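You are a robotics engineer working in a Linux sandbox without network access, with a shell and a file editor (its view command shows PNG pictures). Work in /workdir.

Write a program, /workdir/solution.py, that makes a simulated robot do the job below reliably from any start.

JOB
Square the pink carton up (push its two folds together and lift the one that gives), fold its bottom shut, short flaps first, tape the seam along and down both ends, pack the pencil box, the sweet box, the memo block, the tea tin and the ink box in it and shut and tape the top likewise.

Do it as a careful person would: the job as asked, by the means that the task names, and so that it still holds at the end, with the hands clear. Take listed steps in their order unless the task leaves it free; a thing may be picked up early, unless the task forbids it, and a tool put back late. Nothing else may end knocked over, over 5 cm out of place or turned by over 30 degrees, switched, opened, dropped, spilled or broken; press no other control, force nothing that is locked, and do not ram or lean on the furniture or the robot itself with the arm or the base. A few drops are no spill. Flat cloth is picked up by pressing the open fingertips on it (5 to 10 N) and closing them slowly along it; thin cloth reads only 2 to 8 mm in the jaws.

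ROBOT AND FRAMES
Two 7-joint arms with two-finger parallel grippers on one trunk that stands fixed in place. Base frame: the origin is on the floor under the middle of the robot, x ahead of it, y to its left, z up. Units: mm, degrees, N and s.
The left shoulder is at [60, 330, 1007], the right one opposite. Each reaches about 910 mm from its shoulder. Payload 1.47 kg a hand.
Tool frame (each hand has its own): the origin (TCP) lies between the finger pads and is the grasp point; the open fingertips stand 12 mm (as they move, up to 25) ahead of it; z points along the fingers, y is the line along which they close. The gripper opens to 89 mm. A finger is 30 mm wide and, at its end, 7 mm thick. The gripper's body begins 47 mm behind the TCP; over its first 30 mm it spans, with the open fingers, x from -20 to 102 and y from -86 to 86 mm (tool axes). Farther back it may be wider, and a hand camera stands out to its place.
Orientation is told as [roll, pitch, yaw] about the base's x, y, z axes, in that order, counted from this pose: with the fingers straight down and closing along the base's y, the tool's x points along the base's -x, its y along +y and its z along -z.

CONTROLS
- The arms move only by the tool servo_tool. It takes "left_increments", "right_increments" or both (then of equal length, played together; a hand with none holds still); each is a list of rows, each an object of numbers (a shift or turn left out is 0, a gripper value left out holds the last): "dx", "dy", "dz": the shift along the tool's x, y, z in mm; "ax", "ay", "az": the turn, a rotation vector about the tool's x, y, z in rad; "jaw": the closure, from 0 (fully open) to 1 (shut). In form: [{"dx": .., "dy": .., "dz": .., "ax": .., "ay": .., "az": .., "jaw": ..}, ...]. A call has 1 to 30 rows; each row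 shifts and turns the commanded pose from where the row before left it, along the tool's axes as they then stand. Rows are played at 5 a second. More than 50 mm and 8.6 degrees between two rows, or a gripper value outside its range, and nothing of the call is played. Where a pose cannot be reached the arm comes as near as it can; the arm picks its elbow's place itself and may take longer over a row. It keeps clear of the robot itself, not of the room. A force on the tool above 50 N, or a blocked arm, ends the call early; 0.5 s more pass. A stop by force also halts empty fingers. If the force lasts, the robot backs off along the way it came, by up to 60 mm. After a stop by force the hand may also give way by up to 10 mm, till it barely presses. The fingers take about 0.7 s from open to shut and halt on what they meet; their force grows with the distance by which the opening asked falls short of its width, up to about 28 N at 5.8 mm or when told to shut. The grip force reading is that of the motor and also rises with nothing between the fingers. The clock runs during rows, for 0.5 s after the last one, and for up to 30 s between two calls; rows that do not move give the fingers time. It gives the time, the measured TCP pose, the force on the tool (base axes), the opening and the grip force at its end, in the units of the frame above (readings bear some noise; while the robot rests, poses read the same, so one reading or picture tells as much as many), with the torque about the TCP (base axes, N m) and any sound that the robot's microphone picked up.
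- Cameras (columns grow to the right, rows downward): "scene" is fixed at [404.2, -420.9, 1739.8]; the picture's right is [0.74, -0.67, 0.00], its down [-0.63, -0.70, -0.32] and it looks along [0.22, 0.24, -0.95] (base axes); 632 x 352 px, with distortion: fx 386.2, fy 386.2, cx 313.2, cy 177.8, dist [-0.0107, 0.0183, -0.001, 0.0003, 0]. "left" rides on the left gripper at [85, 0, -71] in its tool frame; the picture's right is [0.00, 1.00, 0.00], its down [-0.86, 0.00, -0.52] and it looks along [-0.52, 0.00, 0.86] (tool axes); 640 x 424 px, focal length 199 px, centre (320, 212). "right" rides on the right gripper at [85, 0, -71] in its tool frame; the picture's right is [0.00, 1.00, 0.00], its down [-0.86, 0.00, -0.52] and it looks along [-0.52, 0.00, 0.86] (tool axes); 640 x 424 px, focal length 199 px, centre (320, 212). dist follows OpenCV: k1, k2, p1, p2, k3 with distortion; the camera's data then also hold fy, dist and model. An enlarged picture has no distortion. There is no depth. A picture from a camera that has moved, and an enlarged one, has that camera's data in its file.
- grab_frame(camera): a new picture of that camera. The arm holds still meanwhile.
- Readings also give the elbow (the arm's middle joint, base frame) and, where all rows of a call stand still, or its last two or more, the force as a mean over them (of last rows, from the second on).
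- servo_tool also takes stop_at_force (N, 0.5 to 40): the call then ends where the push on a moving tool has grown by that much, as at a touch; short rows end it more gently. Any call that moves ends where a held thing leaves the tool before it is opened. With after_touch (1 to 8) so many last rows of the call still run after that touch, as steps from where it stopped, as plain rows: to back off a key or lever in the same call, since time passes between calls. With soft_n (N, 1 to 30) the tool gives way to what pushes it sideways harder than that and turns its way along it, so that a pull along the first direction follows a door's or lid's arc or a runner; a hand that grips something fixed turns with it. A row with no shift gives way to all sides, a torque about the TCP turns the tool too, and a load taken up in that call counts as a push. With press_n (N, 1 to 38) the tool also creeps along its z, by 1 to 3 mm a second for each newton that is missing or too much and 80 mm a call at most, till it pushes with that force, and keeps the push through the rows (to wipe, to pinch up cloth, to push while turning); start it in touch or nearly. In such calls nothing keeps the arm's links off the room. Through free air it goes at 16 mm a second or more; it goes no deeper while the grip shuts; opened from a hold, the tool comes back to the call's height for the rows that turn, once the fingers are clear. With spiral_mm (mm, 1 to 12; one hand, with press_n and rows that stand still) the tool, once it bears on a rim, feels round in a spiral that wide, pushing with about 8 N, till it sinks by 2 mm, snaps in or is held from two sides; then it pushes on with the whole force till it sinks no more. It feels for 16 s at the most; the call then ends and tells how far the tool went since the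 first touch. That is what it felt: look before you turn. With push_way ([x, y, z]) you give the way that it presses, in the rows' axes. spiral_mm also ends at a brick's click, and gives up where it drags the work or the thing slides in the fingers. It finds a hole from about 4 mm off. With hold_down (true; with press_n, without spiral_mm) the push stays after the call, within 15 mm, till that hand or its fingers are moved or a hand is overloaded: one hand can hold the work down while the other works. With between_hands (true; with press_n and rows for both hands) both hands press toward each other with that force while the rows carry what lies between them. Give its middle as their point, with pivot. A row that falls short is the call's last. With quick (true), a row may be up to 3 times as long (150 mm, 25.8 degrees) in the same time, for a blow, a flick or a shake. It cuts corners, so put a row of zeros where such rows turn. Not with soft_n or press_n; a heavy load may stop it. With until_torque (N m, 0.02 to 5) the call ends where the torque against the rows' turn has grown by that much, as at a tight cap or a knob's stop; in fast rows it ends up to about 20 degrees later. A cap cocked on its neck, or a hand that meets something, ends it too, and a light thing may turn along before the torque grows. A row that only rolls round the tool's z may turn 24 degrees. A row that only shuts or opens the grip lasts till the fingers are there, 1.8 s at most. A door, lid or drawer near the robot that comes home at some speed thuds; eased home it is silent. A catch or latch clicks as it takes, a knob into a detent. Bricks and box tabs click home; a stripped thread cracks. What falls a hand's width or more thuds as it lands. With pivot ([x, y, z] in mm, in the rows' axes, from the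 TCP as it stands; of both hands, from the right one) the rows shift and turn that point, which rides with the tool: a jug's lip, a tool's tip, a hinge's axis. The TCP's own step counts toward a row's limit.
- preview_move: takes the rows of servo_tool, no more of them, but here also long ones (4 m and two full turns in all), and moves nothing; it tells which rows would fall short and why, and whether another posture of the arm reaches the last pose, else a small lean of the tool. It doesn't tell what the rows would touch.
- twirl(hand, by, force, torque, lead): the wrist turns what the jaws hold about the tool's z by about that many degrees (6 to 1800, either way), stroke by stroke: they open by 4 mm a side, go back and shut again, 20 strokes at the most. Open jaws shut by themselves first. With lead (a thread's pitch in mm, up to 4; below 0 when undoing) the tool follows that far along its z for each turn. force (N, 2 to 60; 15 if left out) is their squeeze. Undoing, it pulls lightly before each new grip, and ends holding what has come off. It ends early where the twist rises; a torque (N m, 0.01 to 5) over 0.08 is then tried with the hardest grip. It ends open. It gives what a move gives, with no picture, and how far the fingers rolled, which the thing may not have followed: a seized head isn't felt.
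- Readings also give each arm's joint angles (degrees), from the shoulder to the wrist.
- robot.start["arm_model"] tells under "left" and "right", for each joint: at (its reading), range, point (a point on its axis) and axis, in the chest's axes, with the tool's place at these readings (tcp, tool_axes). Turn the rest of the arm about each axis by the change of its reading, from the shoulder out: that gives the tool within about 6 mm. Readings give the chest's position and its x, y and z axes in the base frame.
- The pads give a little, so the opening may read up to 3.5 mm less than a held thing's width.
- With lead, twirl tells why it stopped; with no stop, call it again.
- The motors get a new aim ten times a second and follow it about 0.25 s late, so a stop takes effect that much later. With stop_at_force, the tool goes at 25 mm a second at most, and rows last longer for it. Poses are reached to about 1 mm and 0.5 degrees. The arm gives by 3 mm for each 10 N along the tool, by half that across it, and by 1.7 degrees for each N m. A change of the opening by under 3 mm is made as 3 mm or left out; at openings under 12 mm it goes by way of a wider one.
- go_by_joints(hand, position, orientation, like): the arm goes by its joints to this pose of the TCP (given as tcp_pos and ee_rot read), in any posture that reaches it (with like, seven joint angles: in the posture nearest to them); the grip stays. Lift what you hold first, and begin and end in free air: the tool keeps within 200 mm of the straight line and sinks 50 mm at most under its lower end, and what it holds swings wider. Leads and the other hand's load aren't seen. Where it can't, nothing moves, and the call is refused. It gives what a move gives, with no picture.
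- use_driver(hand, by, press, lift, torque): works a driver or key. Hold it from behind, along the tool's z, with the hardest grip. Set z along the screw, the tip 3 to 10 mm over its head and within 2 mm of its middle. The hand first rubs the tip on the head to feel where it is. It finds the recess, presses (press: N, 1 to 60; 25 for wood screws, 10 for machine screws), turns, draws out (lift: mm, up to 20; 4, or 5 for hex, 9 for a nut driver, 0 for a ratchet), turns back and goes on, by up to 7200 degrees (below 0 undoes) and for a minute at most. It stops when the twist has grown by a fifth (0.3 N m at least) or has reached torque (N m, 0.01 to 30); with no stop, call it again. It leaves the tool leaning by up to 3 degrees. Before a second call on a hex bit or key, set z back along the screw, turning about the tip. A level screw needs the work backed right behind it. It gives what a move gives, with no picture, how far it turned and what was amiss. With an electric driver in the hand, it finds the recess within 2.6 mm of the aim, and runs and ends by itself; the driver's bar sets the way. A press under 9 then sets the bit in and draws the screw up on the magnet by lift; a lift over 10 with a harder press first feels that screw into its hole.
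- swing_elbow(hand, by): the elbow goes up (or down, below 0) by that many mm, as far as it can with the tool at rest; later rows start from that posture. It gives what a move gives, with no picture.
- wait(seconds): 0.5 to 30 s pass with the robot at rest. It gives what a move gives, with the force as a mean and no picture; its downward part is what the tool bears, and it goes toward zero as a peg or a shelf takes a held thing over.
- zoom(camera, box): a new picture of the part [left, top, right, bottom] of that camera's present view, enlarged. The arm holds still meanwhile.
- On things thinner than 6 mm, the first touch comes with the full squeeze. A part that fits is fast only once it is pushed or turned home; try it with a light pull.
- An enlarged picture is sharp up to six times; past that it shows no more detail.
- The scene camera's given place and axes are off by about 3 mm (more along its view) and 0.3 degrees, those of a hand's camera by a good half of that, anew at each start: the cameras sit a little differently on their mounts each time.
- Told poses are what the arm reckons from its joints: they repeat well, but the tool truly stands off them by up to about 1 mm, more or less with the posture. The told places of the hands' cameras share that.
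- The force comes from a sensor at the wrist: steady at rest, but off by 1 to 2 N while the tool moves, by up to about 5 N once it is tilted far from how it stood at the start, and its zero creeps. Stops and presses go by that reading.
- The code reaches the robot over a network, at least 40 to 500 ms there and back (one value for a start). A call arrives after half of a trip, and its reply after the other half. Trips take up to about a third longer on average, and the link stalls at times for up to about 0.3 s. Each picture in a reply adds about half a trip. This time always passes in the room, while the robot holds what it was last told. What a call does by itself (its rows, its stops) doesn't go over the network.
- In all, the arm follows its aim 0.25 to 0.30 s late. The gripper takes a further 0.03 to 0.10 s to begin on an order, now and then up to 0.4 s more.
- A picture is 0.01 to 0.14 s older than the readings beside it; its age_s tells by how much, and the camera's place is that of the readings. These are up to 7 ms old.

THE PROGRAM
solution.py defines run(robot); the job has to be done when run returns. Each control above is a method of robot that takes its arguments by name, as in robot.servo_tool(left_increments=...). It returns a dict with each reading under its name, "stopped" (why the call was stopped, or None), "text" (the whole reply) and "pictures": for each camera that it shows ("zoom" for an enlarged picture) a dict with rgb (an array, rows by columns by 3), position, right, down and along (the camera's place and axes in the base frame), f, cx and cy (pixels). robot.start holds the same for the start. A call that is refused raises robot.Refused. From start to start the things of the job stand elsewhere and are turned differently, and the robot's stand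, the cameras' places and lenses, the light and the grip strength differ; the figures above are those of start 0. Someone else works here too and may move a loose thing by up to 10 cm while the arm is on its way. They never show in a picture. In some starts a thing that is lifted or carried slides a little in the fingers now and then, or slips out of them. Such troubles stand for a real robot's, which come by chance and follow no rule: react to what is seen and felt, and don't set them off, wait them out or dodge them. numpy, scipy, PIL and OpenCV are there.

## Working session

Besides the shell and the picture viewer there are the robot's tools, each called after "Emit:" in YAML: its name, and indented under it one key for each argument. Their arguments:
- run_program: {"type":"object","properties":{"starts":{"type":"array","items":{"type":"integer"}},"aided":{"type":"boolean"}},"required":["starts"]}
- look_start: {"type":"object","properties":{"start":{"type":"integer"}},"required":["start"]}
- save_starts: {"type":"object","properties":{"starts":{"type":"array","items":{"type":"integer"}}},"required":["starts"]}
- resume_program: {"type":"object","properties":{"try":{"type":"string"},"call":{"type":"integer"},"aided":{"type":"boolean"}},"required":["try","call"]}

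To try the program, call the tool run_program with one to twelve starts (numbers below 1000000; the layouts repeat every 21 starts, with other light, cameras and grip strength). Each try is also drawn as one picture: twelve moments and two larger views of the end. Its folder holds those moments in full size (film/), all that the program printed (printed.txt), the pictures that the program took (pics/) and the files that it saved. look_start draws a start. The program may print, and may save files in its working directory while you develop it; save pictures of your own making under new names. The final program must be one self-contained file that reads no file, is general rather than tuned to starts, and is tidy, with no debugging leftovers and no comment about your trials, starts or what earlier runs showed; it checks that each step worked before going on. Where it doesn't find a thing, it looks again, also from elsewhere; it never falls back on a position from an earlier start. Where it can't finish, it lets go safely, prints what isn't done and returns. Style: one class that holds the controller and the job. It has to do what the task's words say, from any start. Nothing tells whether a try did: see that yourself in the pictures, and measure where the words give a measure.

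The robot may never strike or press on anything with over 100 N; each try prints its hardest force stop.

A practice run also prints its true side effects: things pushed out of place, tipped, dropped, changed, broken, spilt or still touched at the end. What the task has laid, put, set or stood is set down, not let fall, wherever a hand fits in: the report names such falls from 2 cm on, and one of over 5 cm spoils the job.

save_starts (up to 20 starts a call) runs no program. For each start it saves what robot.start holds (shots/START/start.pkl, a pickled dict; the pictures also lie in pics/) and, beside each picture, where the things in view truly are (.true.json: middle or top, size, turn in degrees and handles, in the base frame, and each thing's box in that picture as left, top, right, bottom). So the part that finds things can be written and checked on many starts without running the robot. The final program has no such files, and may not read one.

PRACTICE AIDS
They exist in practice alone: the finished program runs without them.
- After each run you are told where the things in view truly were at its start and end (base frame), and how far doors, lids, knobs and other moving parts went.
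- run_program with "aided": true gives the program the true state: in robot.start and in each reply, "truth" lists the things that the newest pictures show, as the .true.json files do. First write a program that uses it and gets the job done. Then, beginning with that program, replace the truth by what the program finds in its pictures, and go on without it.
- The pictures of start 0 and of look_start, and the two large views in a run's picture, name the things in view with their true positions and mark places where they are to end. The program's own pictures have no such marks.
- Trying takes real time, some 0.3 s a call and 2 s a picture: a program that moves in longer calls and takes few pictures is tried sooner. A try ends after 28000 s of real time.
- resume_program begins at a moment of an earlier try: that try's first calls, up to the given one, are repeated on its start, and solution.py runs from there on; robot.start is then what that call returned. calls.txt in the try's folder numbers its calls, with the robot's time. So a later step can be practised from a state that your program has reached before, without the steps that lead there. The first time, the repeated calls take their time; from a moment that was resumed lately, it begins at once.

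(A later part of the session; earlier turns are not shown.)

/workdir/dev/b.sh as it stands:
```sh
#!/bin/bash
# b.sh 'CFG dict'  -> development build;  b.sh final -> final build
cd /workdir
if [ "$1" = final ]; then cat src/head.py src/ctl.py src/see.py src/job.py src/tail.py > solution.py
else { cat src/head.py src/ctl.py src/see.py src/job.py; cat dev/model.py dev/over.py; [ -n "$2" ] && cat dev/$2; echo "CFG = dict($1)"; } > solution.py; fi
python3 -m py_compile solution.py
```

Emit:
run_program:
  starts: [93,106]
  aided: true

```text
start 93: the program ran to its end; ended at 233 s after 124 calls; force stops 0; side effects: none; picture: runs/068_start93/film.png
truly, at the start (base frame, mm): pink carton middle [627.0, -196.0, 742.0], turned -75.0 degrees; pencil box middle [848.0, 58.0, 751.0], turned -33.0 degrees; pink carton inside top [584.0, -207.0, 818.0], turned -75.0 degrees; sweet box middle [638.0, 163.0, 753.0], turned -138.0 degrees; memo block middle [808.0, -51.0, 755.0], turned -20.0 degrees; tea tin middle [554.0, 32.0, 759.0], turned -11.0 degrees; ink box middle [630.0, 25.0, 760.0], turned -75.0 degrees; pink carton left bottom flap middle [537.0, -189.0, 748.0], turned to 0.0 degrees (shut 90.0, open 0.0); pink carton front bottom flap middle [542.0, -219.0, 742.0], turned to 0.0 degrees (shut 90.0, open 0.0); pink carton back bottom flap middle [580.0, -364.0, 751.0], turned to 0.0 degrees (shut 90.0, open 0.0); pink carton left wall middle [620.0, -167.0, 748.0], turned to 2.0 degrees (shut 90.0, open 0.0); pink carton right bottom flap middle [592.0, -392.0, 744.0], turned to -0.0 degrees (shut 90.0, open 0.0); pink carton back wall middle [666.0, -341.0, 751.0], turned to 178.0 degrees (shut 90.0, open 0.0); pink carton right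 wall middle [674.0, -370.0, 744.0], turned to 2.0 degrees (shut 90.0, open 0.0); pink carton left top flap middle [702.0, -145.0, 748.0], turned to 0.0 degrees (shut 90.0, open 0.0); pink carton front top flap middle [713.0, -173.0, 742.0], turned to 0.0 degrees (shut 90.0, open 0.0)
truly, at the end (base frame, mm): pink carton middle [627.0, -196.0, 742.0], turned -75.0 degrees; pencil box middle [728.0, 353.0, 751.0], turned 0.0 degrees; pink carton inside top [584.0, -207.0, 818.0], turned -75.0 degrees; sweet box middle [547.0, 352.0, 753.0], turned -180.0 degrees; memo block middle [626.0, 352.0, 755.0], turned 0.0 degrees; tea tin middle [712.0, 271.0, 759.0], turned -66.0 degrees; ink box middle [558.0, 268.0, 760.0], turned -180.0 degrees; pink carton back bottom flap middle [580.0, -364.0, 751.0], turned to 0.0 degrees (shut 90.0, open 0.0); pink carton back wall middle [666.0, -341.0, 751.0], turned to 178.0 degrees (shut 90.0, open 0.0); pink carton right bottom flap middle [592.0, -392.0, 744.0], turned to -0.0 degrees (shut 90.0, open 0.0); pink carton right wall middle [674.0, -370.0, 744.0], turned to 2.0 degrees (shut 90.0, open 0.0); pink carton back top flap middle [752.0, -318.0, 751.0], turned to 0.0 degrees (shut 90.0, open 0.0); pink carton right top flap middle [756.0, -348.0, 744.0], turned to -0.0 degrees (shut 90.0, open 0.0); pink carton front bottom flap middle [542.0, -219.0, 742.0], turned to 0.0 degrees (shut 90.0, open 0.0); blue tape gun middle [734.0, -549.0, 769.0], turned 5.0 degrees; pink carton left bottom flap middle [537.0, -189.0, 748.0], turned to 0.0 degrees (shut 90.0, open 0.0)
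truly, parts that move: pink carton left bottom flap turns from 90 (shut) to 0 (open) degrees: 0 at the start, 0 to 0 on the way, 0 at the end; pink carton front bottom flap turns from 90 (shut) to 0 (open) degrees: 0 at the start, 0 to 0 on the way, 0 at the end; pink carton back bottom flap turns from 90 (shut) to 0 (open) degrees: 0 at the start, 0 to 0 on the way, 0 at the end; pink carton left wall turns from 90 (shut) to 0 (open) degrees: 2 at the start, 2 to 2 on the way, 2 at the end; pink carton right bottom flap turns from 90 (shut) to 0 (open) degrees: -0 at the start, -0 to -0 on the way, -0 at the end; pink carton back wall turns from 90 (shut) to 0 (open) degrees: 178 at the start, 178 to 178 on the way, 178 at the end; pink carton right wall turns from 90 (shut) to 0 (open) degrees: 2 at the start, 2 to 2 on the way, 2 at the end; pink carton left top flap turns from 90 (shut) to 0 (open) degrees: 0 at the start, 0 to 0 on the way, 0 at the end
Attempt 1 to move the goods aside failed: something is in the way
Attempt 2 to move the goods aside failed: something is in the way

start 106: the program ran to its end; ended at 247 s after 150 calls; force stops 0; side effects: none; picture: runs/068_start106/film.png
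truly, at the start (base frame, mm): pink carton middle [715.0, -222.0, 742.0], turned -104.0 degrees; pencil box middle [791.0, 21.0, 751.0], turned -71.0 degrees; pink carton inside top [671.0, -212.0, 818.0], turned -104.0 degrees; sweet box middle [642.0, 127.0, 753.0], turned 161.0 degrees; memo block middle [680.0, -34.0, 755.0], turned -134.0 degrees; tea tin middle [548.0, -8.0, 759.0], turned 79.0 degrees; ink box middle [731.0, 161.0, 760.0], turned 53.0 degrees; pink carton back bottom flap middle [592.0, -347.0, 751.0], turned to 0.0 degrees (shut 90.0, open 0.0); pink carton front bottom flap middle [628.0, -201.0, 742.0], turned to 0.0 degrees (shut 90.0, open 0.0); pink carton left bottom flap middle [639.0, -173.0, 748.0], turned to 0.0 degrees (shut 90.0, open 0.0); pink carton back wall middle [678.0, -368.0, 751.0], turned to 178.0 degrees (shut 90.0, open 0.0); pink carton left wall middle [722.0, -193.0, 748.0], turned to 2.0 degrees (shut 90.0, open 0.0)
truly, at the end (base frame, mm): pink carton middle [715.0, -222.0, 742.0], turned -104.0 degrees; pencil box middle [729.0, 353.0, 751.0], turned 0.0 degrees; pink carton inside top [671.0, -212.0, 818.0], turned -104.0 degrees; sweet box middle [549.0, 354.0, 753.0], turned 180.0 degrees; memo block middle [628.0, 354.0, 755.0], turned -91.0 degrees; tea tin middle [714.0, 269.0, 759.0], turned 31.0 degrees; ink box middle [560.0, 268.0, 760.0], turned 90.0 degrees; pink carton back bottom flap middle [592.0, -347.0, 751.0], turned to 0.0 degrees (shut 90.0, open 0.0); pink carton back wall middle [678.0, -368.0, 751.0], turned to 178.0 degrees (shut 90.0, open 0.0); pink carton back top flap middle [765.0, -389.0, 751.0], turned to 0.0 degrees (shut 90.0, open 0.0); pink carton front bottom flap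 middle [628.0, -201.0, 742.0], turned to 0.0 degrees (shut 90.0, open 0.0); blue tape gun middle [700.0, -552.0, 769.0], turned -17.0 degrees; pink carton left bottom flap middle [639.0, -173.0, 748.0], turned to 0.0 degrees (shut 90.0, open 0.0); pink carton left wall middle [722.0, -193.0, 748.0], turned to 2.0 degrees (shut 90.0, open 0.0); pink carton front top flap middle [801.0, -244.0, 742.0], turned to 0.0 degrees (shut 90.0, open 0.0); pink carton left top flap middle [804.0, -214.0, 748.0], turned to 0.0 degrees (shut 90.0, open 0.0)
truly, parts that move: pink carton back bottom flap turns from 90 (shut) to 0 (open) degrees: 0 at the start, 0 to 0 on the way, 0 at the end; pink carton front bottom flap turns from 90 (shut) to 0 (open) degrees: 0 at the start, 0 to 0 on the way, 0 at the end; pink carton left bottom flap turns from 90 (shut) to 0 (open) degrees: 0 at the start, 0 to 0 on the way, 0 at the end; pink carton back wall turns from 90 (shut) to 0 (open) degrees: 178 at the start, 178 to 178 on the way, 178 at the end; pink carton left wall turns from 90 (shut) to 0 (open) degrees: 2 at the start, 2 to 2 on the way, 2 at the end; pink carton left top flap turns from 90 (shut) to 0 (open) degrees: 0 at the start, 0 to 0 on the way, 0 at the end; pink carton front top flap turns from 90 (shut) to 0 (open) degrees: 0 at the start, 0 to 0 on the way, 0 at the end; pink carton back top flap turns from 90 (shut) to 0 (open) degrees: 0 at the start, 0 to 0 on the way, 0 at the end
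Attempt 1 to move the goods aside failed: something is in the way
Attempt 2 to move the goods aside failed: a held thing slipped out
Attempt 3 to move the goods aside failed: the ink box was missed
```

```bash
cd /workdir; for f in runs/0[5-6]*/log.txt; do if grep -q "STAGE 10 " $f; then echo -n "$(dirname $f | cut -c6-) "; sed -n '/STAGE 10 /,/STAGE 11 /p' $f | grep -E 'STAGE 10|look_at_box|!!' | sed -E 's/.*centre (\[[^]]*\]) yaw.*/\1/; s/.*look_at_box_r (\[[^]]*\]) .*T\[l-?[0-9]+ r-?[0-9]+ ([^]]*)\].*/\1 \2;/; s/.*!! Attempt ([0-9]).*failed:(.*)/!\1/' | tr -d '\n' | sed 's/, /,/g' | cut -c1-170; echo; fi; done | grep -v '^$'
```

```text
053_start0 [599,-30][596,-27] f-43 b-43;
053_start14 [600,-29][598,-26] f-44 b-43;
053_start22 [599,-29][597,-54] f-41 b-42;
053_start9 [600,-29][600,1] f-42 b-40;
058_start24 [599,-30][597,-103] f-12 b-23;!1[598,-102] f-12 b-23;[601,-31] f-12 b-23;[602,-60] f-40 b-42;
058_start25 [597,-29][596,-34] f-42 b-44;
058_start27 [600,-30][598,-25] f-44 b-43;
058_start29 [600,-29][599,-26] f-44 b-43;
058_start31 [599,-31][597,-8] f-44 b-42;
058_start32 [598,-31][596,-28] f-43 b-43;
058_start36 [600,-29][598,-63] f-36 b-39;
058_start39 [599,-29][597,-24] f-43 b-42;
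058_start40 [600,-32][599,-33] f-43 b-43;
059_start42 [599,-29][597,-59] f-40 b-42;
059_start43 [599,-29][596,-51] f-42 b-44;
059_start49 [600,-29][598,-20] f-44 b-43;
059_start54 [599,-30][598,-33] f-43 b-44;
059_start55 [598,-29][598,-23] f-44 b-42;
059_start56 [600,-30][599,-35] f-42 b-44;
059_start57 [599,-32][599,-8] f-44 b-42;
059_start58 [598,-29][596,-30] f-43 b-44;
059_start59 [600,-29][599,-23] f-44 b-42;
059_start65 [600,-29][602,-49] f-42 b-44;
059_start68 [599,-29][598,-1] f-42 b-41;
065_start103 [601,-32][599,-10] f-44 b-42;
065_start106 [601,-30][600,-53] f-42 b-43;
065_start108 [599,-29][598,-21] f-44 b-42;
065_start112 [599,-28][597,-56] f-41 b-42;
065_start119 [600,-31][598,-24] f-44 b-42;
065_start23 [598,-30][596,-24] f-43 b-42;
065_start68 [599,-28][597,-1] f-42 b-41;
065_start76 [599,-29][599,-56] f-41 b-42;
065_start86 [599,-30][596,-35] f-43 b-43;
065_start91 [602,-32][601,-34] f-44 b-43;
065_start94 [601,-27][598,-27] f-43 b-43;
067_start106 [601,-30][599,-35] f-43 b-44;
067_start113 [598,-31][596,-61] f-40 b-41;
067_start115 [598,-31][600,-40] f-42 b-44;
067_start116 [601,-31][603,-41] f-41 b-44;
067_start117 [597,-31][596,-35] f-43 b-43;
067_start119 [599,-30][598,-34] f-43 b-44;
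067_start52 [599,-31][597,-55] f-42 b-44;
067_start64 [599,-32][597,-33] f-44 b-44;
067_start88 [600,-31][600,48] f-20 b-9;!1[600,48] f-20 b-9;[595,-30] f-20 b-9;[595,-3] f-41 b-40;
067_start91 [600,-31][599,-58] f-41 b-43;
067_start94 [598,-30][597,-109] f-9 b-21;!1[598,-109] f-9 b-21;[599,-29] f-9 b-21;[599,-57] f-40 b-41;
```

```bash
cd /workdir; cp -r src dev/src_069; dev/b.sh final; wc -l solution.py; tail -5 solution.py; grep -n "open(\|pickle\|truth\|imwrite\|imread" solution.py
```

```text
1975 solution.py
            print("Not done:", "; ".join(name for name, _ in todo))
        with suppress(*self.troubles):
            self.go_to_rest()
def run(robot):
    CartonPacker(robot).work()
1204:        def is_open(shift):
```

Emit:
run_program:
  starts: [1000,1001,1002,1003,1004,1005,1006,1007,1008,1009,1010,1011]

```text
start 1000: the program ran to its end; ended at 1262 s after 604 calls; force stops 0; side effects: none; picture: runs/069_start1000/film.png
truly, at the start (base frame, mm): pink carton middle [614.0, -99.0, 742.0], turned -92.0 degrees; pencil box middle [816.0, 11.0, 751.0], turned 86.0 degrees; pink carton inside top [570.0, -98.0, 818.0], turned -92.0 degrees; sweet box middle [600.0, 65.0, 753.0], turned 147.0 degrees; memo block middle [704.0, 58.0, 755.0], turned -66.0 degrees; tea tin middle [613.0, 305.0, 759.0], turned -143.0 degrees; ink box middle [559.0, 164.0, 760.0], turned -171.0 degrees; pink carton back wall middle [610.0, -249.0, 751.0], turned to 178.0 degrees (shut 90.0, open 0.0); pink carton back bottom flap middle [521.0, -246.0, 751.0], turned to 0.0 degrees (shut 90.0, open 0.0); pink carton back top flap middle [698.0, -252.0, 751.0], turned to 0.0 degrees (shut 90.0, open 0.0); pink carton left wall middle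 [615.0, -69.0, 748.0], turned to 2.0 degrees (shut 90.0, open 0.0); pink carton front bottom flap middle [526.0, -96.0, 742.0], turned to 0.0 degrees (shut 90.0, open 0.0); pink carton left bottom flap middle [531.0, -67.0, 748.0], turned to 0.0 degrees (shut 90.0, open 0.0); pink carton front top flap middle [703.0, -102.0, 742.0], turned to 0.0 degrees (shut 90.0, open 0.0); pink carton left top flap middle [700.0, -72.0, 748.0], turned to 0.0 degrees (shut 90.0, open 0.0); blue tape gun middle [689.0, -463.0, 769.0], turned 5.0 degrees
truly, at the end (base frame, mm): pink carton middle [613.0, -123.0, 792.0], turned 165.0 degrees; pencil box middle [619.0, -89.0, 758.0], turned -8.0 degrees; pink carton inside top [633.0, -49.0, 748.0], turned 165.0 degrees; sweet box middle [568.0, 0.0, 760.0], turned 76.0 degrees; memo block middle [715.0, -29.0, 762.0], turned -15.0 degrees; tea tin middle [640.0, -13.0, 762.0], turned 155.0 degrees; ink box middle [620.0, -92.0, 789.0], turned 74.0 degrees
truly, parts that move: pink carton back wall turns from 90 (shut) to 0 (open) degrees: 178 at the start, 45 to 178 on the way, 89.2 at the end; pink carton back bottom flap turns from 90 (shut) to 0 (open) degrees: 0 at the start, 0 to 90.4 on the way, 90 at the end; pink carton back top flap turns from 90 (shut) to 0 (open) degrees: 0 at the start, -75.7 to 90.3 on the way, 90.3 at the end; pink carton left wall turns from 90 (shut) to 0 (open) degrees: 2 at the start, 2 to 135 on the way, 90.8 at the end; pink carton front bottom flap turns from 90 (shut) to 0 (open) degrees: 0 at the start, 0 to 90.4 on the way, 90 at the end; pink carton left bottom flap turns from 90 (shut) to 0 (open) degrees: 0 at the start, 0 to 146.3 on the way, 89.7 at the end; pink carton front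 top flap turns from 90 (shut) to 0 (open) degrees: 0 at the start, -75.4 to 90.3 on the way, 90.2 at the end; pink carton left top flap turns from 90 (shut) to 0 (open) degrees: 0 at the start, 0 to 143.5 on the way, 90 at the end
Attempt 1 to move the goods aside failed: a held thing slipped out
Attempt 2 to move the goods aside failed: the fingers met something

start 1001: the program ran to its end; ended at 1288 s after 580 calls; force stops 0; side effects: none; picture: runs/069_start1001/film.png
truly, at the start (base frame, mm): pink carton middle [637.0, -93.0, 742.0], turned -87.0 degrees; pencil box middle [839.0, 114.0, 751.0], turned 39.0 degrees; pink carton inside top [592.0, -96.0, 818.0], turned -87.0 degrees; sweet box middle [580.0, 213.0, 753.0], turned -30.0 degrees; memo block middle [729.0, 139.0, 755.0], turned 4.0 degrees; tea tin middle [520.0, 51.0, 759.0], turned 3.0 degrees; ink box middle [841.0, -39.0, 760.0], turned 172.0 degrees; pink carton back bottom flap middle [557.0, -248.0, 751.0], turned to 0.0 degrees (shut 90.0, open 0.0); pink carton front bottom flap middle [548.0, -98.0, 742.0], turned to 0.0 degrees (shut 90.0, open 0.0); pink carton left bottom flap middle [550.0, -68.0, 748.0], turned to 0.0 degrees (shut 90.0, open 0.0); pink carton back wall middle [646.0, -243.0, 751.0], turned to 178.0 degrees (shut 90.0, open 0.0); pink carton left wall middle [635.0, -63.0, 748.0], turned to 2.0 degrees (shut 90.0, open 0.0); pink carton left top flap middle [720.0, -58.0, 748.0], turned to 0.0 degrees (shut 90.0, open 0.0); pink carton back top flap middle [734.0, -238.0, 751.0], turned to 0.0 degrees (shut 90.0, open 0.0); pink carton front top flap middle [726.0, -88.0, 742.0], turned to 0.0 degrees (shut 90.0, open 0.0)
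truly, at the end (base frame, mm): pink carton middle [612.0, -121.0, 792.0], turned 165.0 degrees; pencil box middle [612.0, -85.0, 758.0], turned -12.0 degrees; pink carton inside top [632.0, -47.0, 748.0], turned 165.0 degrees; sweet box middle [569.0, 2.0, 760.0], turned -105.0 degrees; memo block middle [716.0, -27.0, 762.0], turned -14.0 degrees; tea tin middle [640.0, -8.0, 762.0], turned -60.0 degrees; ink box middle [619.0, -90.0, 789.0], turned 165.0 degrees
truly, parts that move: pink carton back bottom flap turns from 90 (shut) to 0 (open) degrees: 0 at the start, 0 to 90.4 on the way, 90 at the end; pink carton front bottom flap turns from 90 (shut) to 0 (open) degrees: 0 at the start, 0 to 90.4 on the way, 90 at the end; pink carton left bottom flap turns from 90 (shut) to 0 (open) degrees: 0 at the start, 0 to 148.8 on the way, 89.7 at the end; pink carton back wall turns from 90 (shut) to 0 (open) degrees: 178 at the start, 45 to 178 on the way, 89.8 at the end; pink carton left wall turns from 90 (shut) to 0 (open) degrees: 2 at the start, 2 to 135 on the way, 90.2 at the end; pink carton left top flap turns from 90 (shut) to 0 (open) degrees: 0 at the start, 0 to 143.5 on the way, 90 at the end; pink carton back top flap turns from 90 (shut) to 0 (open) degrees: 0 at the start, -75.6 to 90.3 on the way, 90.3 at the end; pink carton front top flap turns from 90 (shut) to 0 (open) degrees: 0 at the start, -75.7 to 90.3 on the way, 90.2 at the end

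start 1002: the program ran to its end; ended at 1393 s after 657 calls; force stops 0; side effects: none; picture: runs/069_start1002/film.png
truly, at the start (base frame, mm): pencil box middle [815.0, -149.0, 751.0], turned 115.0 degrees; pink carton inside top [520.0, -302.0, 818.0], turned -82.0 degrees; sweet box middle [716.0, -104.0, 753.0], turned -70.0 degrees; memo block middle [861.0, 7.0, 755.0], turned 94.0 degrees; tea tin middle [581.0, -112.0, 759.0], turned 163.0 degrees; ink box middle [724.0, 21.0, 760.0], turned 44.0 degrees; pink carton left bottom flap middle [476.0, -278.0, 748.0], turned to 0.0 degrees (shut 90.0, open 0.0); pink carton front bottom flap middle [476.0, -309.0, 742.0], turned to 0.0 degrees (shut 90.0, open 0.0); pink carton back bottom flap middle [498.0, -457.0, 751.0], turned to 0.0 degrees (shut 90.0, open 0.0); pink carton left wall middle [560.0, -266.0, 748.0], turned to 2.0 degrees (shut 90.0, open 0.0); pink carton back wall middle [586.0, -444.0, 751.0], turned to 178.0 degrees (shut 90.0, open 0.0); tea strainer middle [700.0, 733.0, 765.0], turned -90.0 degrees; blossom tea flask middle [780.0, 733.0, 804.0], turned -90.0 degrees; pink carton left top flap middle [644.0, -254.0, 748.0], turned to 0.0 degrees (shut 90.0, open 0.0); pink carton front top flap middle [652.0, -283.0, 742.0], turned to 0.0 degrees (shut 90.0, open 0.0); pink carton back top flap middle [674.0, -432.0, 751.0], turned to 0.0 degrees (shut 90.0, open 0.0)
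truly, at the end (base frame, mm): pink carton middle [610.0, -126.0, 792.0], turned 165.0 degrees; pencil box middle [613.0, -95.0, 758.0], turned 170.0 degrees; sweet box middle [565.0, -6.0, 760.0], turned -103.0 degrees; memo block middle [711.0, -35.0, 762.0], turned -15.0 degrees; ink box middle [618.0, -94.0, 789.0], turned -15.0 degrees
truly, parts that move: pink carton left bottom flap turns from 90 (shut) to 0 (open) degrees: 0 at the start, 0 to 147.1 on the way, 89.7 at the end; pink carton front bottom flap turns from 90 (shut) to 0 (open) degrees: 0 at the start, 0 to 90.4 on the way, 90 at the end; pink carton back bottom flap turns from 90 (shut) to 0 (open) degrees: 0 at the start, 0 to 90.4 on the way, 90 at the end; pink carton left wall turns from 90 (shut) to 0 (open) degrees: 2 at the start, 2 to 135 on the way, 90.3 at the end; pink carton back wall turns from 90 (shut) to 0 (open) degrees: 178 at the start, 45 to 178 on the way, 89.7 at the end; pink carton left top flap turns from 90 (shut) to 0 (open) degrees: 0 at the start, 0 to 143.5 on the way, 90 at the end; pink carton front top flap turns from 90 (shut) to 0 (open) degrees: 0 at the start, -76 to 90.3 on the way, 90.2 at the end; pink carton back top flap turns from 90 (shut) to 0 (open) degrees: 0 at the start, -75.5 to 90.3 on the way, 90.3 at the end

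start 1003: the program ran to its end; ended at 566 s after 267 calls; force stops 0; side effects: none; picture: runs/069_start1003/film.png
truly, at the start (base frame, mm): pencil box middle [525.0, 28.0, 751.0], turned -69.0 degrees; pink carton inside top [611.0, -209.0, 818.0], turned -98.0 degrees; sweet box middle [615.0, 192.0, 753.0], turned -103.0 degrees; memo block middle [864.0, 60.0, 755.0], turned -154.0 degrees; tea tin middle [844.0, 156.0, 759.0], turned -157.0 degrees; ink box middle [762.0, 31.0, 760.0], turned -179.0 degrees; pink carton left bottom flap middle [575.0, -174.0, 748.0], turned to 0.0 degrees (shut 90.0, open 0.0); pink carton front bottom flap middle [567.0, -203.0, 742.0], turned to 0.0 degrees (shut 90.0, open 0.0); pink carton back bottom flap middle [547.0, -352.0, 751.0], turned to 0.0 degrees (shut 90.0, open 0.0); tea strainer middle [700.0, 883.0, 765.0], turned -90.0 degrees; pink carton left wall middle [659.0, -185.0, 748.0], turned to 2.0 degrees (shut 90.0, open 0.0); pink carton back wall middle [635.0, -364.0, 751.0], turned to 178.0 degrees (shut 90.0, open 0.0); blossom tea flask middle [780.0, 883.0, 804.0], turned -90.0 degrees
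truly, at the end (base frame, mm): pencil box middle [727.0, 352.0, 751.0], turned 0.0 degrees; pink carton inside top [586.0, -34.0, 819.0], turned -90.0 degrees; sweet box middle [549.0, 351.0, 753.0], turned -180.0 degrees; memo block middle [627.0, 351.0, 755.0], turned -90.0 degrees; tea tin middle [716.0, 266.0, 759.0], turned -160.0 degrees; ink box middle [561.0, 266.0, 760.0], turned -180.0 degrees; pink carton right bottom flap middle [545.0, -138.0, 819.0], turned to 0.0 degrees (shut 90.0, open 0.0)
truly, parts that move: pink carton left bottom flap turns from 90 (shut) to 0 (open) degrees: 0 at the start, 0 to 0 on the way, 0 at the end; pink carton front bottom flap turns from 90 (shut) to 0 (open) degrees: 0 at the start, 0 to 0 on the way, -0 at the end; pink carton back bottom flap turns from 90 (shut) to 0 (open) degrees: 0 at the start, 0 to 0 on the way, 0 at the end; pink carton left wall turns from 90 (shut) to 0 (open) degrees: 2 at the start, 2 to 135 on the way, 91.9 at the end; pink carton back wall turns from 90 (shut) to 0 (open) degrees: 178 at the start, 45 to 178 on the way, 88.1 at the end; pink carton back top flap turns from 90 (shut) to 0 (open) degrees: 0 at the start, 0 to 0 on the way, 0 at the end; pink carton left top flap turns from 90 (shut) to 0 (open) degrees: 0 at the start, 0 to 0 on the way, 0 at the end; pink carton front top flap turns from 90 (shut) to 0 (open) degrees: 0 at the start, 0 to 0 on the way, 0 at the end
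Attempt 1 to open the carton failed: the carton is not seen as it should be
Attempt 1 to square the carton up failed: the carton is not seen as it should be
Attempt 2 to square the carton up failed: the carton is not seen as it should be
Attempt 3 to square the carton up failed: the carton is not seen as it should be
Attempt 4 to square the carton up failed: the carton is not seen as it should be
Attempt 5 to square the carton up failed: the carton is not seen as it should be
Attempt 6 to square the carton up failed: the carton is not seen as it should be
Attempt 7 to square the carton up failed: the carton is not seen as it should be
Not done: square the carton up; stand it bottom up; fold the bottom's short flaps; fold the bottom's long flaps; tape the bottom; tip it on one end; stand it upright; bend the long top flaps out; pack the pencil box; push the pencil box aside; pack the sweet box; push the sweet box aside; pack the memo block; push the memo block aside; pack the tea tin; pack the ink box; fold the top's short flaps; fold the top's long flaps; tape the top

start 1004: the program ran to its end; ended at 1274 s after 607 calls; force stops 0; side effects: none; picture: runs/069_start1004/film.png
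truly, at the start (base frame, mm): pencil box middle [747.0, 117.0, 751.0], turned -172.0 degrees; pink carton inside top [610.0, -160.0, 818.0], turned -93.0 degrees; sweet box middle [617.0, 95.0, 753.0], turned 87.0 degrees; memo block middle [735.0, 35.0, 755.0], turned 48.0 degrees; tea tin middle [539.0, -7.0, 759.0], turned 4.0 degrees; ink box middle [650.0, 185.0, 760.0], turned 94.0 degrees; pink carton back bottom flap middle [558.0, -307.0, 751.0], turned to 0.0 degrees (shut 90.0, open 0.0); pink carton front bottom flap middle [566.0, -157.0, 742.0], turned to 0.0 degrees (shut 90.0, open 0.0); pink carton left bottom flap middle [571.0, -128.0, 748.0], turned to 0.0 degrees (shut 90.0, open 0.0); pink carton back wall middle [647.0, -311.0, 751.0], turned to 178.0 degrees (shut 90.0, open 0.0); pink carton left wall middle [656.0, -132.0, 748.0], turned to 2.0 degrees (shut 90.0, open 0.0)
truly, at the end (base frame, mm): pink carton middle [608.0, -124.0, 792.0], turned 164.0 degrees; pencil box middle [610.0, -92.0, 758.0], turned 168.0 degrees; pink carton inside top [629.0, -50.0, 748.0], turned 164.0 degrees; sweet box middle [564.0, 6.0, 760.0], turned -105.0 degrees; memo block middle [710.0, -32.0, 762.0], turned 75.0 degrees; tea tin middle [638.0, -13.0, 762.0], turned 56.0 degrees; ink box middle [615.0, -89.0, 789.0], turned -18.0 degrees
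truly, parts that move: pink carton back bottom flap turns from 90 (shut) to 0 (open) degrees: 0 at the start, 0 to 90.4 on the way, 90 at the end; pink carton front bottom flap turns from 90 (shut) to 0 (open) degrees: 0 at the start, 0 to 90.4 on the way, 90 at the end; pink carton left bottom flap turns from 90 (shut) to 0 (open) degrees: 0 at the start, 0 to 154.3 on the way, 89.7 at the end; pink carton back wall turns from 90 (shut) to 0 (open) degrees: 178 at the start, 45 to 178 on the way, 88.6 at the end; pink carton left wall turns from 90 (shut) to 0 (open) degrees: 2 at the start, 2 to 135 on the way, 91.4 at the end; pink carton back top flap turns from 90 (shut) to 0 (open) degrees: 0 at the start, -75.5 to 90.3 on the way, 90.3 at the end; pink carton left top flap turns from 90 (shut) to 0 (open) degrees: 0 at the start, 0 to 143.5 on the way, 90 at the end; pink carton front top flap turns from 90 (shut) to 0 (open) degrees: 0 at the start, -72.2 to 90.3 on the way, 90.2 at the end
Attempt 1 to move the goods aside failed: a held thing slipped out

start 1005: the program ran to its end; ended at 1259 s after 592 calls; force stops 0; side effects: none; picture: runs/069_start1005/film.png
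truly, at the start (base frame, mm): pencil box middle [782.0, 88.0, 751.0], turned 102.0 degrees; pink carton inside top [614.0, -250.0, 818.0], turned -83.0 degrees; sweet box middle [543.0, 123.0, 753.0], turned -153.0 degrees; memo block middle [705.0, -63.0, 755.0], turned -16.0 degrees; tea tin middle [666.0, 173.0, 759.0], turned 174.0 degrees; ink box middle [657.0, 21.0, 760.0], turned -163.0 degrees; pink carton left bottom flap middle [570.0, -225.0, 748.0], turned to 0.0 degrees (shut 90.0, open 0.0); pink carton front bottom flap middle [570.0, -256.0, 742.0], turned to 0.0 degrees (shut 90.0, open 0.0); tea strainer middle [700.0, 833.0, 765.0], turned -90.0 degrees; pink carton back bottom flap middle [590.0, -404.0, 751.0], turned to 0.0 degrees (shut 90.0, open 0.0); pink carton left wall middle [655.0, -214.0, 748.0], turned to 2.0 degrees (shut 90.0, open 0.0); pink carton back wall middle [678.0, -393.0, 751.0], turned to 178.0 degrees (shut 90.0, open 0.0)
truly, at the end (base frame, mm): pink carton middle [612.0, -124.0, 792.0], turned 165.0 degrees; pencil box middle [617.0, -88.0, 758.0], turned 169.0 degrees; sweet box middle [566.0, -3.0, 760.0], turned 77.0 degrees; memo block middle [713.0, -33.0, 762.0], turned -14.0 degrees; tea tin middle [639.0, -17.0, 762.0], turned 97.0 degrees; ink box middle [620.0, -92.0, 789.0], turned 165.0 degrees
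truly, parts that move: pink carton left bottom flap turns from 90 (shut) to 0 (open) degrees: 0 at the start, 0 to 149.5 on the way, 89.7 at the end; pink carton front bottom flap turns from 90 (shut) to 0 (open) degrees: 0 at the start, 0 to 90.5 on the way, 90 at the end; pink carton back bottom flap turns from 90 (shut) to 0 (open) degrees: 0 at the start, 0 to 90.5 on the way, 90 at the end; pink carton left wall turns from 90 (shut) to 0 (open) degrees: 2 at the start, 2 to 135 on the way, 89.6 at the end; pink carton back wall turns from 90 (shut) to 0 (open) degrees: 178 at the start, 45 to 178 on the way, 90.4 at the end; pink carton left top flap turns from 90 (shut) to 0 (open) degrees: 0 at the start, 0 to 143.4 on the way, 90 at the end; pink carton front top flap turns from 90 (shut) to 0 (open) degrees: 0 at the start, -76.3 to 90.3 on the way, 90.2 at the end; pink carton back top flap turns from 90 (shut) to 0 (open) degrees: 0 at the start, -75.6 to 90.3 on the way, 90.3 at the end
Attempt 1 to move the goods aside failed: a held thing slipped out

start 1006: the program ran to its end; ended at 1289 s after 577 calls; force stops 0; side effects: none; picture: runs/069_start1006/film.png
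truly, at the start (base frame, mm): pink carton middle [610.0, -232.0, 742.0], turned -79.0 degrees; pencil box middle [857.0, 121.0, 751.0], turned 159.0 degrees; pink carton inside top [567.0, -241.0, 818.0], turned -79.0 degrees; sweet box middle [535.0, -33.0, 753.0], turned 104.0 degrees; memo block middle [639.0, -33.0, 755.0], turned 56.0 degrees; tea tin middle [624.0, 86.0, 759.0], turned 170.0 degrees; ink box middle [781.0, -140.0, 760.0], turned 38.0 degrees; pink carton left bottom flap middle [521.0, -220.0, 748.0], turned to 0.0 degrees (shut 90.0, open 0.0); pink carton front bottom flap middle [523.0, -250.0, 742.0], turned to 0.0 degrees (shut 90.0, open 0.0); pink carton back bottom flap middle [553.0, -397.0, 751.0], turned to 0.0 degrees (shut 90.0, open 0.0); pink carton left wall middle [604.0, -203.0, 748.0], turned to 2.0 degrees (shut 90.0, open 0.0); pink carton back wall middle [640.0, -379.0, 751.0], turned to 178.0 degrees (shut 90.0, open 0.0)
truly, at the end (base frame, mm): pink carton middle [607.0, -123.0, 792.0], turned 163.0 degrees; pencil box middle [614.0, -90.0, 758.0], turned 170.0 degrees; pink carton inside top [629.0, -49.0, 748.0], turned 163.0 degrees; sweet box middle [567.0, 5.0, 760.0], turned 72.0 degrees; memo block middle [713.0, -33.0, 762.0], turned -16.0 degrees; tea tin middle [639.0, -12.0, 762.0], turned 130.0 degrees; ink box middle [617.0, -92.0, 789.0], turned 72.0 degrees
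truly, parts that move: pink carton left bottom flap turns from 90 (shut) to 0 (open) degrees: 0 at the start, 0 to 154.7 on the way, 89.7 at the end; pink carton front bottom flap turns from 90 (shut) to 0 (open) degrees: 0 at the start, 0 to 90.4 on the way, 90 at the end; pink carton back bottom flap turns from 90 (shut) to 0 (open) degrees: 0 at the start, 0 to 90.4 on the way, 90 at the end; pink carton left wall turns from 90 (shut) to 0 (open) degrees: 2 at the start, 2 to 135 on the way, 91.2 at the end; pink carton back wall turns from 90 (shut) to 0 (open) degrees: 178 at the start, 45 to 178 on the way, 88.8 at the end; pink carton left top flap turns from 90 (shut) to 0 (open) degrees: 0 at the start, 0 to 143.5 on the way, 90 at the end; pink carton back top flap turns from 90 (shut) to 0 (open) degrees: 0 at the start, -76.2 to 90.3 on the way, 90.3 at the end; pink carton front top flap turns from 90 (shut) to 0 (open) degrees: 0 at the start, -74.5 to 90.3 on the way, 90.3 at the end

start 1007: the program ran to its end; ended at 1262 s after 608 calls; force stops 0; side effects: none; picture: runs/069_start1007/film.png
truly, at the start (base frame, mm): pink carton middle [636.0, -166.0, 742.0], turned -67.0 degrees; pencil box middle [844.0, 98.0, 751.0], turned 56.0 degrees; pink carton inside top [595.0, -183.0, 818.0], turned -67.0 degrees; sweet box middle [694.0, 215.0, 753.0], turned 14.0 degrees; memo block middle [562.0, 175.0, 755.0], turned -114.0 degrees; tea tin middle [625.0, 80.0, 759.0], turned 139.0 degrees; ink box middle [845.0, 203.0, 760.0], turned 76.0 degrees; pink carton left bottom flap middle [546.0, -171.0, 748.0], turned to 0.0 degrees (shut 90.0, open 0.0); pink carton front bottom flap middle [554.0, -201.0, 742.0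], turned to 0.0 degrees (shut 90.0, open 0.0); pink carton left wall middle [624.0, -138.0, 748.0], turned to 2.0 degrees (shut 90.0, open 0.0); pink carton back bottom flap middle [613.0, -338.0, 751.0], turned to 0.0 degrees (shut 90.0, open 0.0); pink carton back wall middle [695.0, -304.0, 751.0], turned to 178.0 degrees (shut 90.0, open 0.0); pink carton left top flap middle [702.0, -105.0, 748.0], turned to 0.0 degrees (shut 90.0, open 0.0); pink carton front top flap middle [718.0, -131.0, 742.0], turned to 0.0 degrees (shut 90.0, open 0.0); pink carton back top flap middle [777.0, -269.0, 751.0], turned to 0.0 degrees (shut 90.0, open 0.0)
truly, at the end (base frame, mm): pink carton middle [610.0, -120.0, 792.0], turned 163.0 degrees; pencil box middle [613.0, -86.0, 758.0], turned -17.0 degrees; pink carton inside top [632.0, -46.0, 748.0], turned 163.0 degrees; sweet box middle [567.0, 8.0, 760.0], turned -107.0 degrees; memo block middle [712.0, -31.0, 762.0], turned 164.0 degrees; tea tin middle [641.0, -9.0, 762.0], turned 151.0 degrees; ink box middle [617.0, -91.0, 789.0], turned 71.0 degrees
truly, parts that move: pink carton left bottom flap turns from 90 (shut) to 0 (open) degrees: 0 at the start, 0 to 154.4 on the way, 89.7 at the end; pink carton front bottom flap turns from 90 (shut) to 0 (open) degrees: 0 at the start, 0 to 90.3 on the way, 90 at the end; pink carton left wall turns from 90 (shut) to 0 (open) degrees: 2 at the start, 2 to 135 on the way, 91.3 at the end; pink carton back bottom flap turns from 90 (shut) to 0 (open) degrees: 0 at the start, 0 to 90.4 on the way, 90 at the end; pink carton back wall turns from 90 (shut) to 0 (open) degrees: 178 at the start, 45 to 178 on the way, 88.7 at the end; pink carton left top flap turns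 from 90 (shut) to 0 (open) degrees: 0 at the start, 0 to 143.5 on the way, 90 at the end; pink carton front top flap turns from 90 (shut) to 0 (open) degrees: 0 at the start, -75 to 90.3 on the way, 90.2 at the end; pink carton back top flap turns from 90 (shut) to 0 (open) degrees: 0 at the start, -75.4 to 90.3 on the way, 90.3 at the end
Attempt 1 to pack the sweet box failed: the fingers met something

start 1008: the program ran to its end; ended at 1446 s after 600 calls; force stops 0; side effects: none; picture: runs/069_start1008/film.png
truly, at the start (base frame, mm): pencil box middle [791.0, -51.0, 751.0], turned -111.0 degrees; pink carton inside top [604.0, -235.0, 818.0], turned -104.0 degrees; sweet box middle [639.0, 101.0, 753.0], turned 53.0 degrees; memo block middle [803.0, 141.0, 755.0], turned -12.0 degrees; tea tin middle [575.0, -3.0, 759.0], turned 157.0 degrees; ink box middle [678.0, -31.0, 760.0], turned 94.0 degrees; pink carton back bottom flap middle [524.0, -370.0, 751.0], turned to 0.0 degrees (shut 90.0, open 0.0); pink carton right bottom flap middle [520.0, -400.0, 744.0], turned to -0.0 degrees (shut 90.0, open 0.0); pink carton back wall middle [610.0, -392.0, 751.0], turned to 178.0 degrees (shut 90.0, open 0.0); pink carton front bottom flap middle [561.0, -224.0, 742.0], turned to 0.0 degrees (shut 90.0, open 0.0); pink carton left bottom flap middle [573.0, -196.0, 748.0], turned to 0.0 degrees (shut 90.0, open 0.0); pink carton back top flap middle [696.0, -414.0, 751.0], turned to 0.0 degrees (shut 90.0, open 0.0); pink carton left wall middle [655.0, -217.0, 748.0], turned to 2.0 degrees (shut 90.0, open 0.0); pink carton front top flap middle [733.0, -269.0, 742.0], turned to 0.0 degrees (shut 90.0, open 0.0); pink carton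 left top flap middle [737.0, -239.0, 748.0], turned to 0.0 degrees (shut 90.0, open 0.0)
truly, at the end (base frame, mm): pink carton middle [607.0, -125.0, 792.0], turned 164.0 degrees; pencil box middle [612.0, -90.0, 758.0], turned 168.0 degrees; pink carton inside top [629.0, -51.0, 748.0], turned 164.0 degrees; sweet box middle [566.0, -1.0, 760.0], turned -106.0 degrees; memo block middle [712.0, -34.0, 762.0], turned -16.0 degrees; tea tin middle [638.0, -15.0, 762.0], turned 131.0 degrees; ink box middle [616.0, -92.0, 789.0], turned 73.0 degrees
truly, parts that move: pink carton back bottom flap turns from 90 (shut) to 0 (open) degrees: 0 at the start, 0 to 90.4 on the way, 90 at the end; pink carton right bottom flap turns from 90 (shut) to 0 (open) degrees: -0 at the start, -0 to 156.9 on the way, 89.7 at the end; pink carton back wall turns from 90 (shut) to 0 (open) degrees: 178 at the start, 45 to 178 on the way, 88.9 at the end; pink carton front bottom flap turns from 90 (shut) to 0 (open) degrees: 0 at the start, 0 to 90.5 on the way, 90 at the end; pink carton left bottom flap turns from 90 (shut) to 0 (open) degrees: 0 at the start, 0 to 145.4 on the way, 89.7 at the end; pink carton back top flap turns from 90 (shut) to 0 (open) degrees: 0 at the start, -75.5 to 90.3 on the way, 90.3 at the end; pink carton left wall turns from 90 (shut) to 0 (open) degrees: 2 at the start, 2 to 135 on the way, 91.1 at the end; pink carton front top flap turns from 90 (shut) to 0 (open) degrees: 0 at the start, -76.5 to 90.3 on the way, 90.2 at the end

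start 1009: the program ran to its end; ended at 1390 s after 621 calls; force stops 0; side effects: none; picture: runs/069_start1009/film.png
truly, at the start (base frame, mm): pink carton middle [715.0, -222.0, 742.0], turned -104.0 degrees; pencil box middle [791.0, 21.0, 751.0], turned -71.0 degrees; pink carton inside top [671.0, -212.0, 818.0], turned -104.0 degrees; sweet box middle [642.0, 127.0, 753.0], turned 161.0 degrees; memo block middle [680.0, -34.0, 755.0], turned -134.0 degrees; tea tin middle [548.0, -8.0, 759.0], turned 79.0 degrees; ink box middle [731.0, 161.0, 760.0], turned 53.0 degrees; pink carton back bottom flap middle [592.0, -347.0, 751.0], turned to 0.0 degrees (shut 90.0, open 0.0); pink carton front bottom flap middle [628.0, -201.0, 742.0], turned to 0.0 degrees (shut 90.0, open 0.0); pink carton left bottom flap middle [639.0, -173.0, 748.0], turned to 0.0 degrees (shut 90.0, open 0.0); pink carton back wall middle [678.0, -368.0, 751.0], turned to 178.0 degrees (shut 90.0, open 0.0); pink carton left wall middle [722.0, -193.0, 748.0], turned to 2.0 degrees (shut 90.0, open 0.0)
truly, at the end (base frame, mm): pink carton middle [603.0, -132.0, 792.0], turned 163.0 degrees; pencil box middle [608.0, -98.0, 758.0], turned -12.0 degrees; pink carton inside top [626.0, -59.0, 748.0], turned 163.0 degrees; sweet box middle [560.0, -7.0, 760.0], turned 74.0 degrees; memo block middle [704.0, -46.0, 762.0], turned 164.0 degrees; tea tin middle [635.0, -23.0, 762.0], turned 38.0 degrees; ink box middle [612.0, -101.0, 789.0], turned 71.0 degrees
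truly, parts that move: pink carton back bottom flap turns from 90 (shut) to 0 (open) degrees: 0 at the start, 0 to 90.4 on the way, 90 at the end; pink carton front bottom flap turns from 90 (shut) to 0 (open) degrees: 0 at the start, 0 to 90.4 on the way, 90 at the end; pink carton left bottom flap turns from 90 (shut) to 0 (open) degrees: 0 at the start, 0 to 153.2 on the way, 89.7 at the end; pink carton back wall turns from 90 (shut) to 0 (open) degrees: 178 at the start, 45 to 178 on the way, 88.4 at the end; pink carton left wall turns from 90 (shut) to 0 (open) degrees: 2 at the start, 2 to 135 on the way, 91.6 at the end; pink carton left top flap turns from 90 (shut) to 0 (open) degrees: 0 at the start, 0 to 143.5 on the way, 90 at the end; pink carton front top flap turns from 90 (shut) to 0 (open) degrees: 0 at the start, -75.9 to 90.3 on the way, 90.2 at the end; pink carton back top flap turns from 90 (shut) to 0 (open) degrees: 0 at the start, -76.5 to 90.3 on the way, 90.3 at the end
Attempt 1 to move the goods aside failed: a held thing slipped out
Attempt 2 to move the goods aside failed: a held thing slipped out
Attempt 1 to tape the bottom failed: a held thing slipped out

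start 1010: the program ran to its end; ended at 1339 s after 558 calls; force stops 0; side effects: none; picture: runs/069_start1010/film.png
truly, at the start (base frame, mm): pink carton middle [630.0, -36.0, 742.0], turned -84.0 degrees; pencil box middle [842.0, 185.0, 751.0], turned 14.0 degrees; pink carton inside top [586.0, -41.0, 818.0], turned -84.0 degrees; sweet box middle [531.0, 186.0, 753.0], turned 8.0 degrees; memo block middle [824.0, 79.0, 755.0], turned -78.0 degrees; tea tin middle [704.0, 294.0, 759.0], turned -9.0 degrees; ink box middle [801.0, 277.0, 760.0], turned -114.0 degrees; pink carton front bottom flap middle [542.0, -46.0, 742.0], turned to 0.0 degrees (shut 90.0, open 0.0); pink carton left bottom flap middle [543.0, -16.0, 748.0], turned to 0.0 degrees (shut 90.0, open 0.0); pink carton back bottom flap middle [558.0, -195.0, 751.0], turned to 0.0 degrees (shut 90.0, open 0.0); pink carton left wall middle [627.0, -6.0, 748.0], turned to 2.0 degrees (shut 90.0, open 0.0); pink carton back wall middle [647.0, -185.0, 751.0], turned to 178.0 degrees (shut 90.0, open 0.0); pink carton left top flap middle [711.0, 3.0, 748.0], turned to 0.0 degrees (shut 90.0, open 0.0); pink carton front top flap middle [719.0, -27.0, 742.0], turned to 0.0 degrees (shut 90.0, open 0.0); pink carton back top flap middle [735.0, -176.0, 751.0], turned to 0.0 degrees (shut 90.0, open 0.0)
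truly, at the end (base frame, mm): pink carton middle [611.0, -123.0, 792.0], turned 165.0 degrees; pencil box middle [611.0, -90.0, 758.0], turned -14.0 degrees; pink carton inside top [631.0, -49.0, 748.0], turned 165.0 degrees; sweet box middle [566.0, 2.0, 760.0], turned -104.0 degrees; memo block middle [714.0, -27.0, 762.0], turned -104.0 degrees; tea tin middle [640.0, -10.0, 762.0], turned 10.0 degrees; ink box middle [619.0, -90.0, 789.0], turned -106.0 degrees
truly, parts that move: pink carton front bottom flap turns from 90 (shut) to 0 (open) degrees: 0 at the start, 0 to 90.3 on the way, 90 at the end; pink carton left bottom flap turns from 90 (shut) to 0 (open) degrees: 0 at the start, 0 to 155.3 on the way, 89.7 at the end; pink carton back bottom flap turns from 90 (shut) to 0 (open) degrees: 0 at the start, 0 to 90.3 on the way, 90 at the end; pink carton left wall turns from 90 (shut) to 0 (open) degrees: 2 at the start, 2 to 135 on the way, 90.9 at the end; pink carton back wall turns from 90 (shut) to 0 (open) degrees: 178 at the start, 45 to 178 on the way, 89.1 at the end; pink carton left top flap turns from 90 (shut) to 0 (open) degrees: 0 at the start, 0 to 143.5 on the way, 90 at the end; pink carton front top flap turns from 90 (shut) to 0 (open) degrees: 0 at the start, -75.6 to 90.3 on the way, 90.2 at the end; pink carton back top flap turns from 90 (shut) to 0 (open) degrees: 0 at the start, -75.9 to 90.3 on the way, 90.3 at the end

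start 1011: the program ran to its end; ended at 1451 s after 586 calls; force stops 0; side effects: none; picture: runs/069_start1011/film.png
truly, at the start (base frame, mm): pink carton middle [711.0, -156.0, 742.0], turned -119.0 degrees; pencil box middle [878.0, 153.0, 751.0], turned -119.0 degrees; pink carton inside top [672.0, -134.0, 818.0], turned -119.0 degrees; sweet box middle [631.0, 204.0, 753.0], turned -17.0 degrees; memo block middle [663.0, 45.0, 755.0], turned -126.0 degrees; tea tin middle [729.0, 253.0, 759.0], turned -3.0 degrees; ink box middle [556.0, 25.0, 760.0], turned 36.0 degrees; pink carton back bottom flap middle [561.0, -244.0, 751.0], turned to 0.0 degrees (shut 90.0, open 0.0); pink carton back wall middle [639.0, -287.0, 751.0], turned to 178.0 degrees (shut 90.0, open 0.0); pink carton front bottom flap middle [633.0, -113.0, 742.0], turned to 0.0 degrees (shut 90.0, open 0.0); pink carton back top flap middle [717.0, -330.0, 751.0], turned to 0.0 degrees (shut 90.0, open 0.0); pink carton left bottom flap middle [651.0, -88.0, 748.0], turned to 0.0 degrees (shut 90.0, open 0.0); pink carton left wall middle [726.0, -129.0, 748.0], turned to 2.0 degrees (shut 90.0, open 0.0); pink carton front top flap middle [789.0, -199.0, 742.0], turned to 0.0 degrees (shut 90.0, open 0.0); pink carton left top flap middle [800.0, -170.0, 748.0], turned to 0.0 degrees (shut 90.0, open 0.0); blue tape gun middle [693.0, -555.0, 769.0], turned -8.0 degrees
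truly, at the end (base frame, mm): pink carton middle [607.0, -121.0, 792.0], turned 164.0 degrees; pencil box middle [610.0, -84.0, 758.0], turned 163.0 degrees; sweet box middle [566.0, 8.0, 760.0], turned -107.0 degrees; memo block middle [710.0, -33.0, 762.0], turned 164.0 degrees; tea tin middle [638.0, -12.0, 762.0], turned -60.0 degrees; ink box middle [614.0, -88.0, 789.0], turned -18.0 degrees
truly, parts that move: pink carton back bottom flap turns from 90 (shut) to 0 (open) degrees: 0 at the start, 0 to 90.4 on the way, 90 at the end; pink carton back wall turns from 90 (shut) to 0 (open) degrees: 178 at the start, 45 to 178 on the way, 88.8 at the end; pink carton front bottom flap turns from 90 (shut) to 0 (open) degrees: 0 at the start, 0 to 90.5 on the way, 90 at the end; pink carton back top flap turns from 90 (shut) to 0 (open) degrees: 0 at the start, -73.2 to 90.3 on the way, 90.3 at the end; pink carton left bottom flap turns from 90 (shut) to 0 (open) degrees: 0 at the start, 0 to 150 on the way, 89.7 at the end; pink carton left wall turns from 90 (shut) to 0 (open) degrees: 2 at the start, 2 to 135 on the way, 91.2 at the end; pink carton front top flap turns from 90 (shut) to 0 (open) degrees: 0 at the start, -72.3 to 90.4 on the way, 90.2 at the end; pink carton left top flap turns from 90 (shut) to 0 (open) degrees: 0 at the start, 0 to 143.5 on the way, 90 at the end
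```

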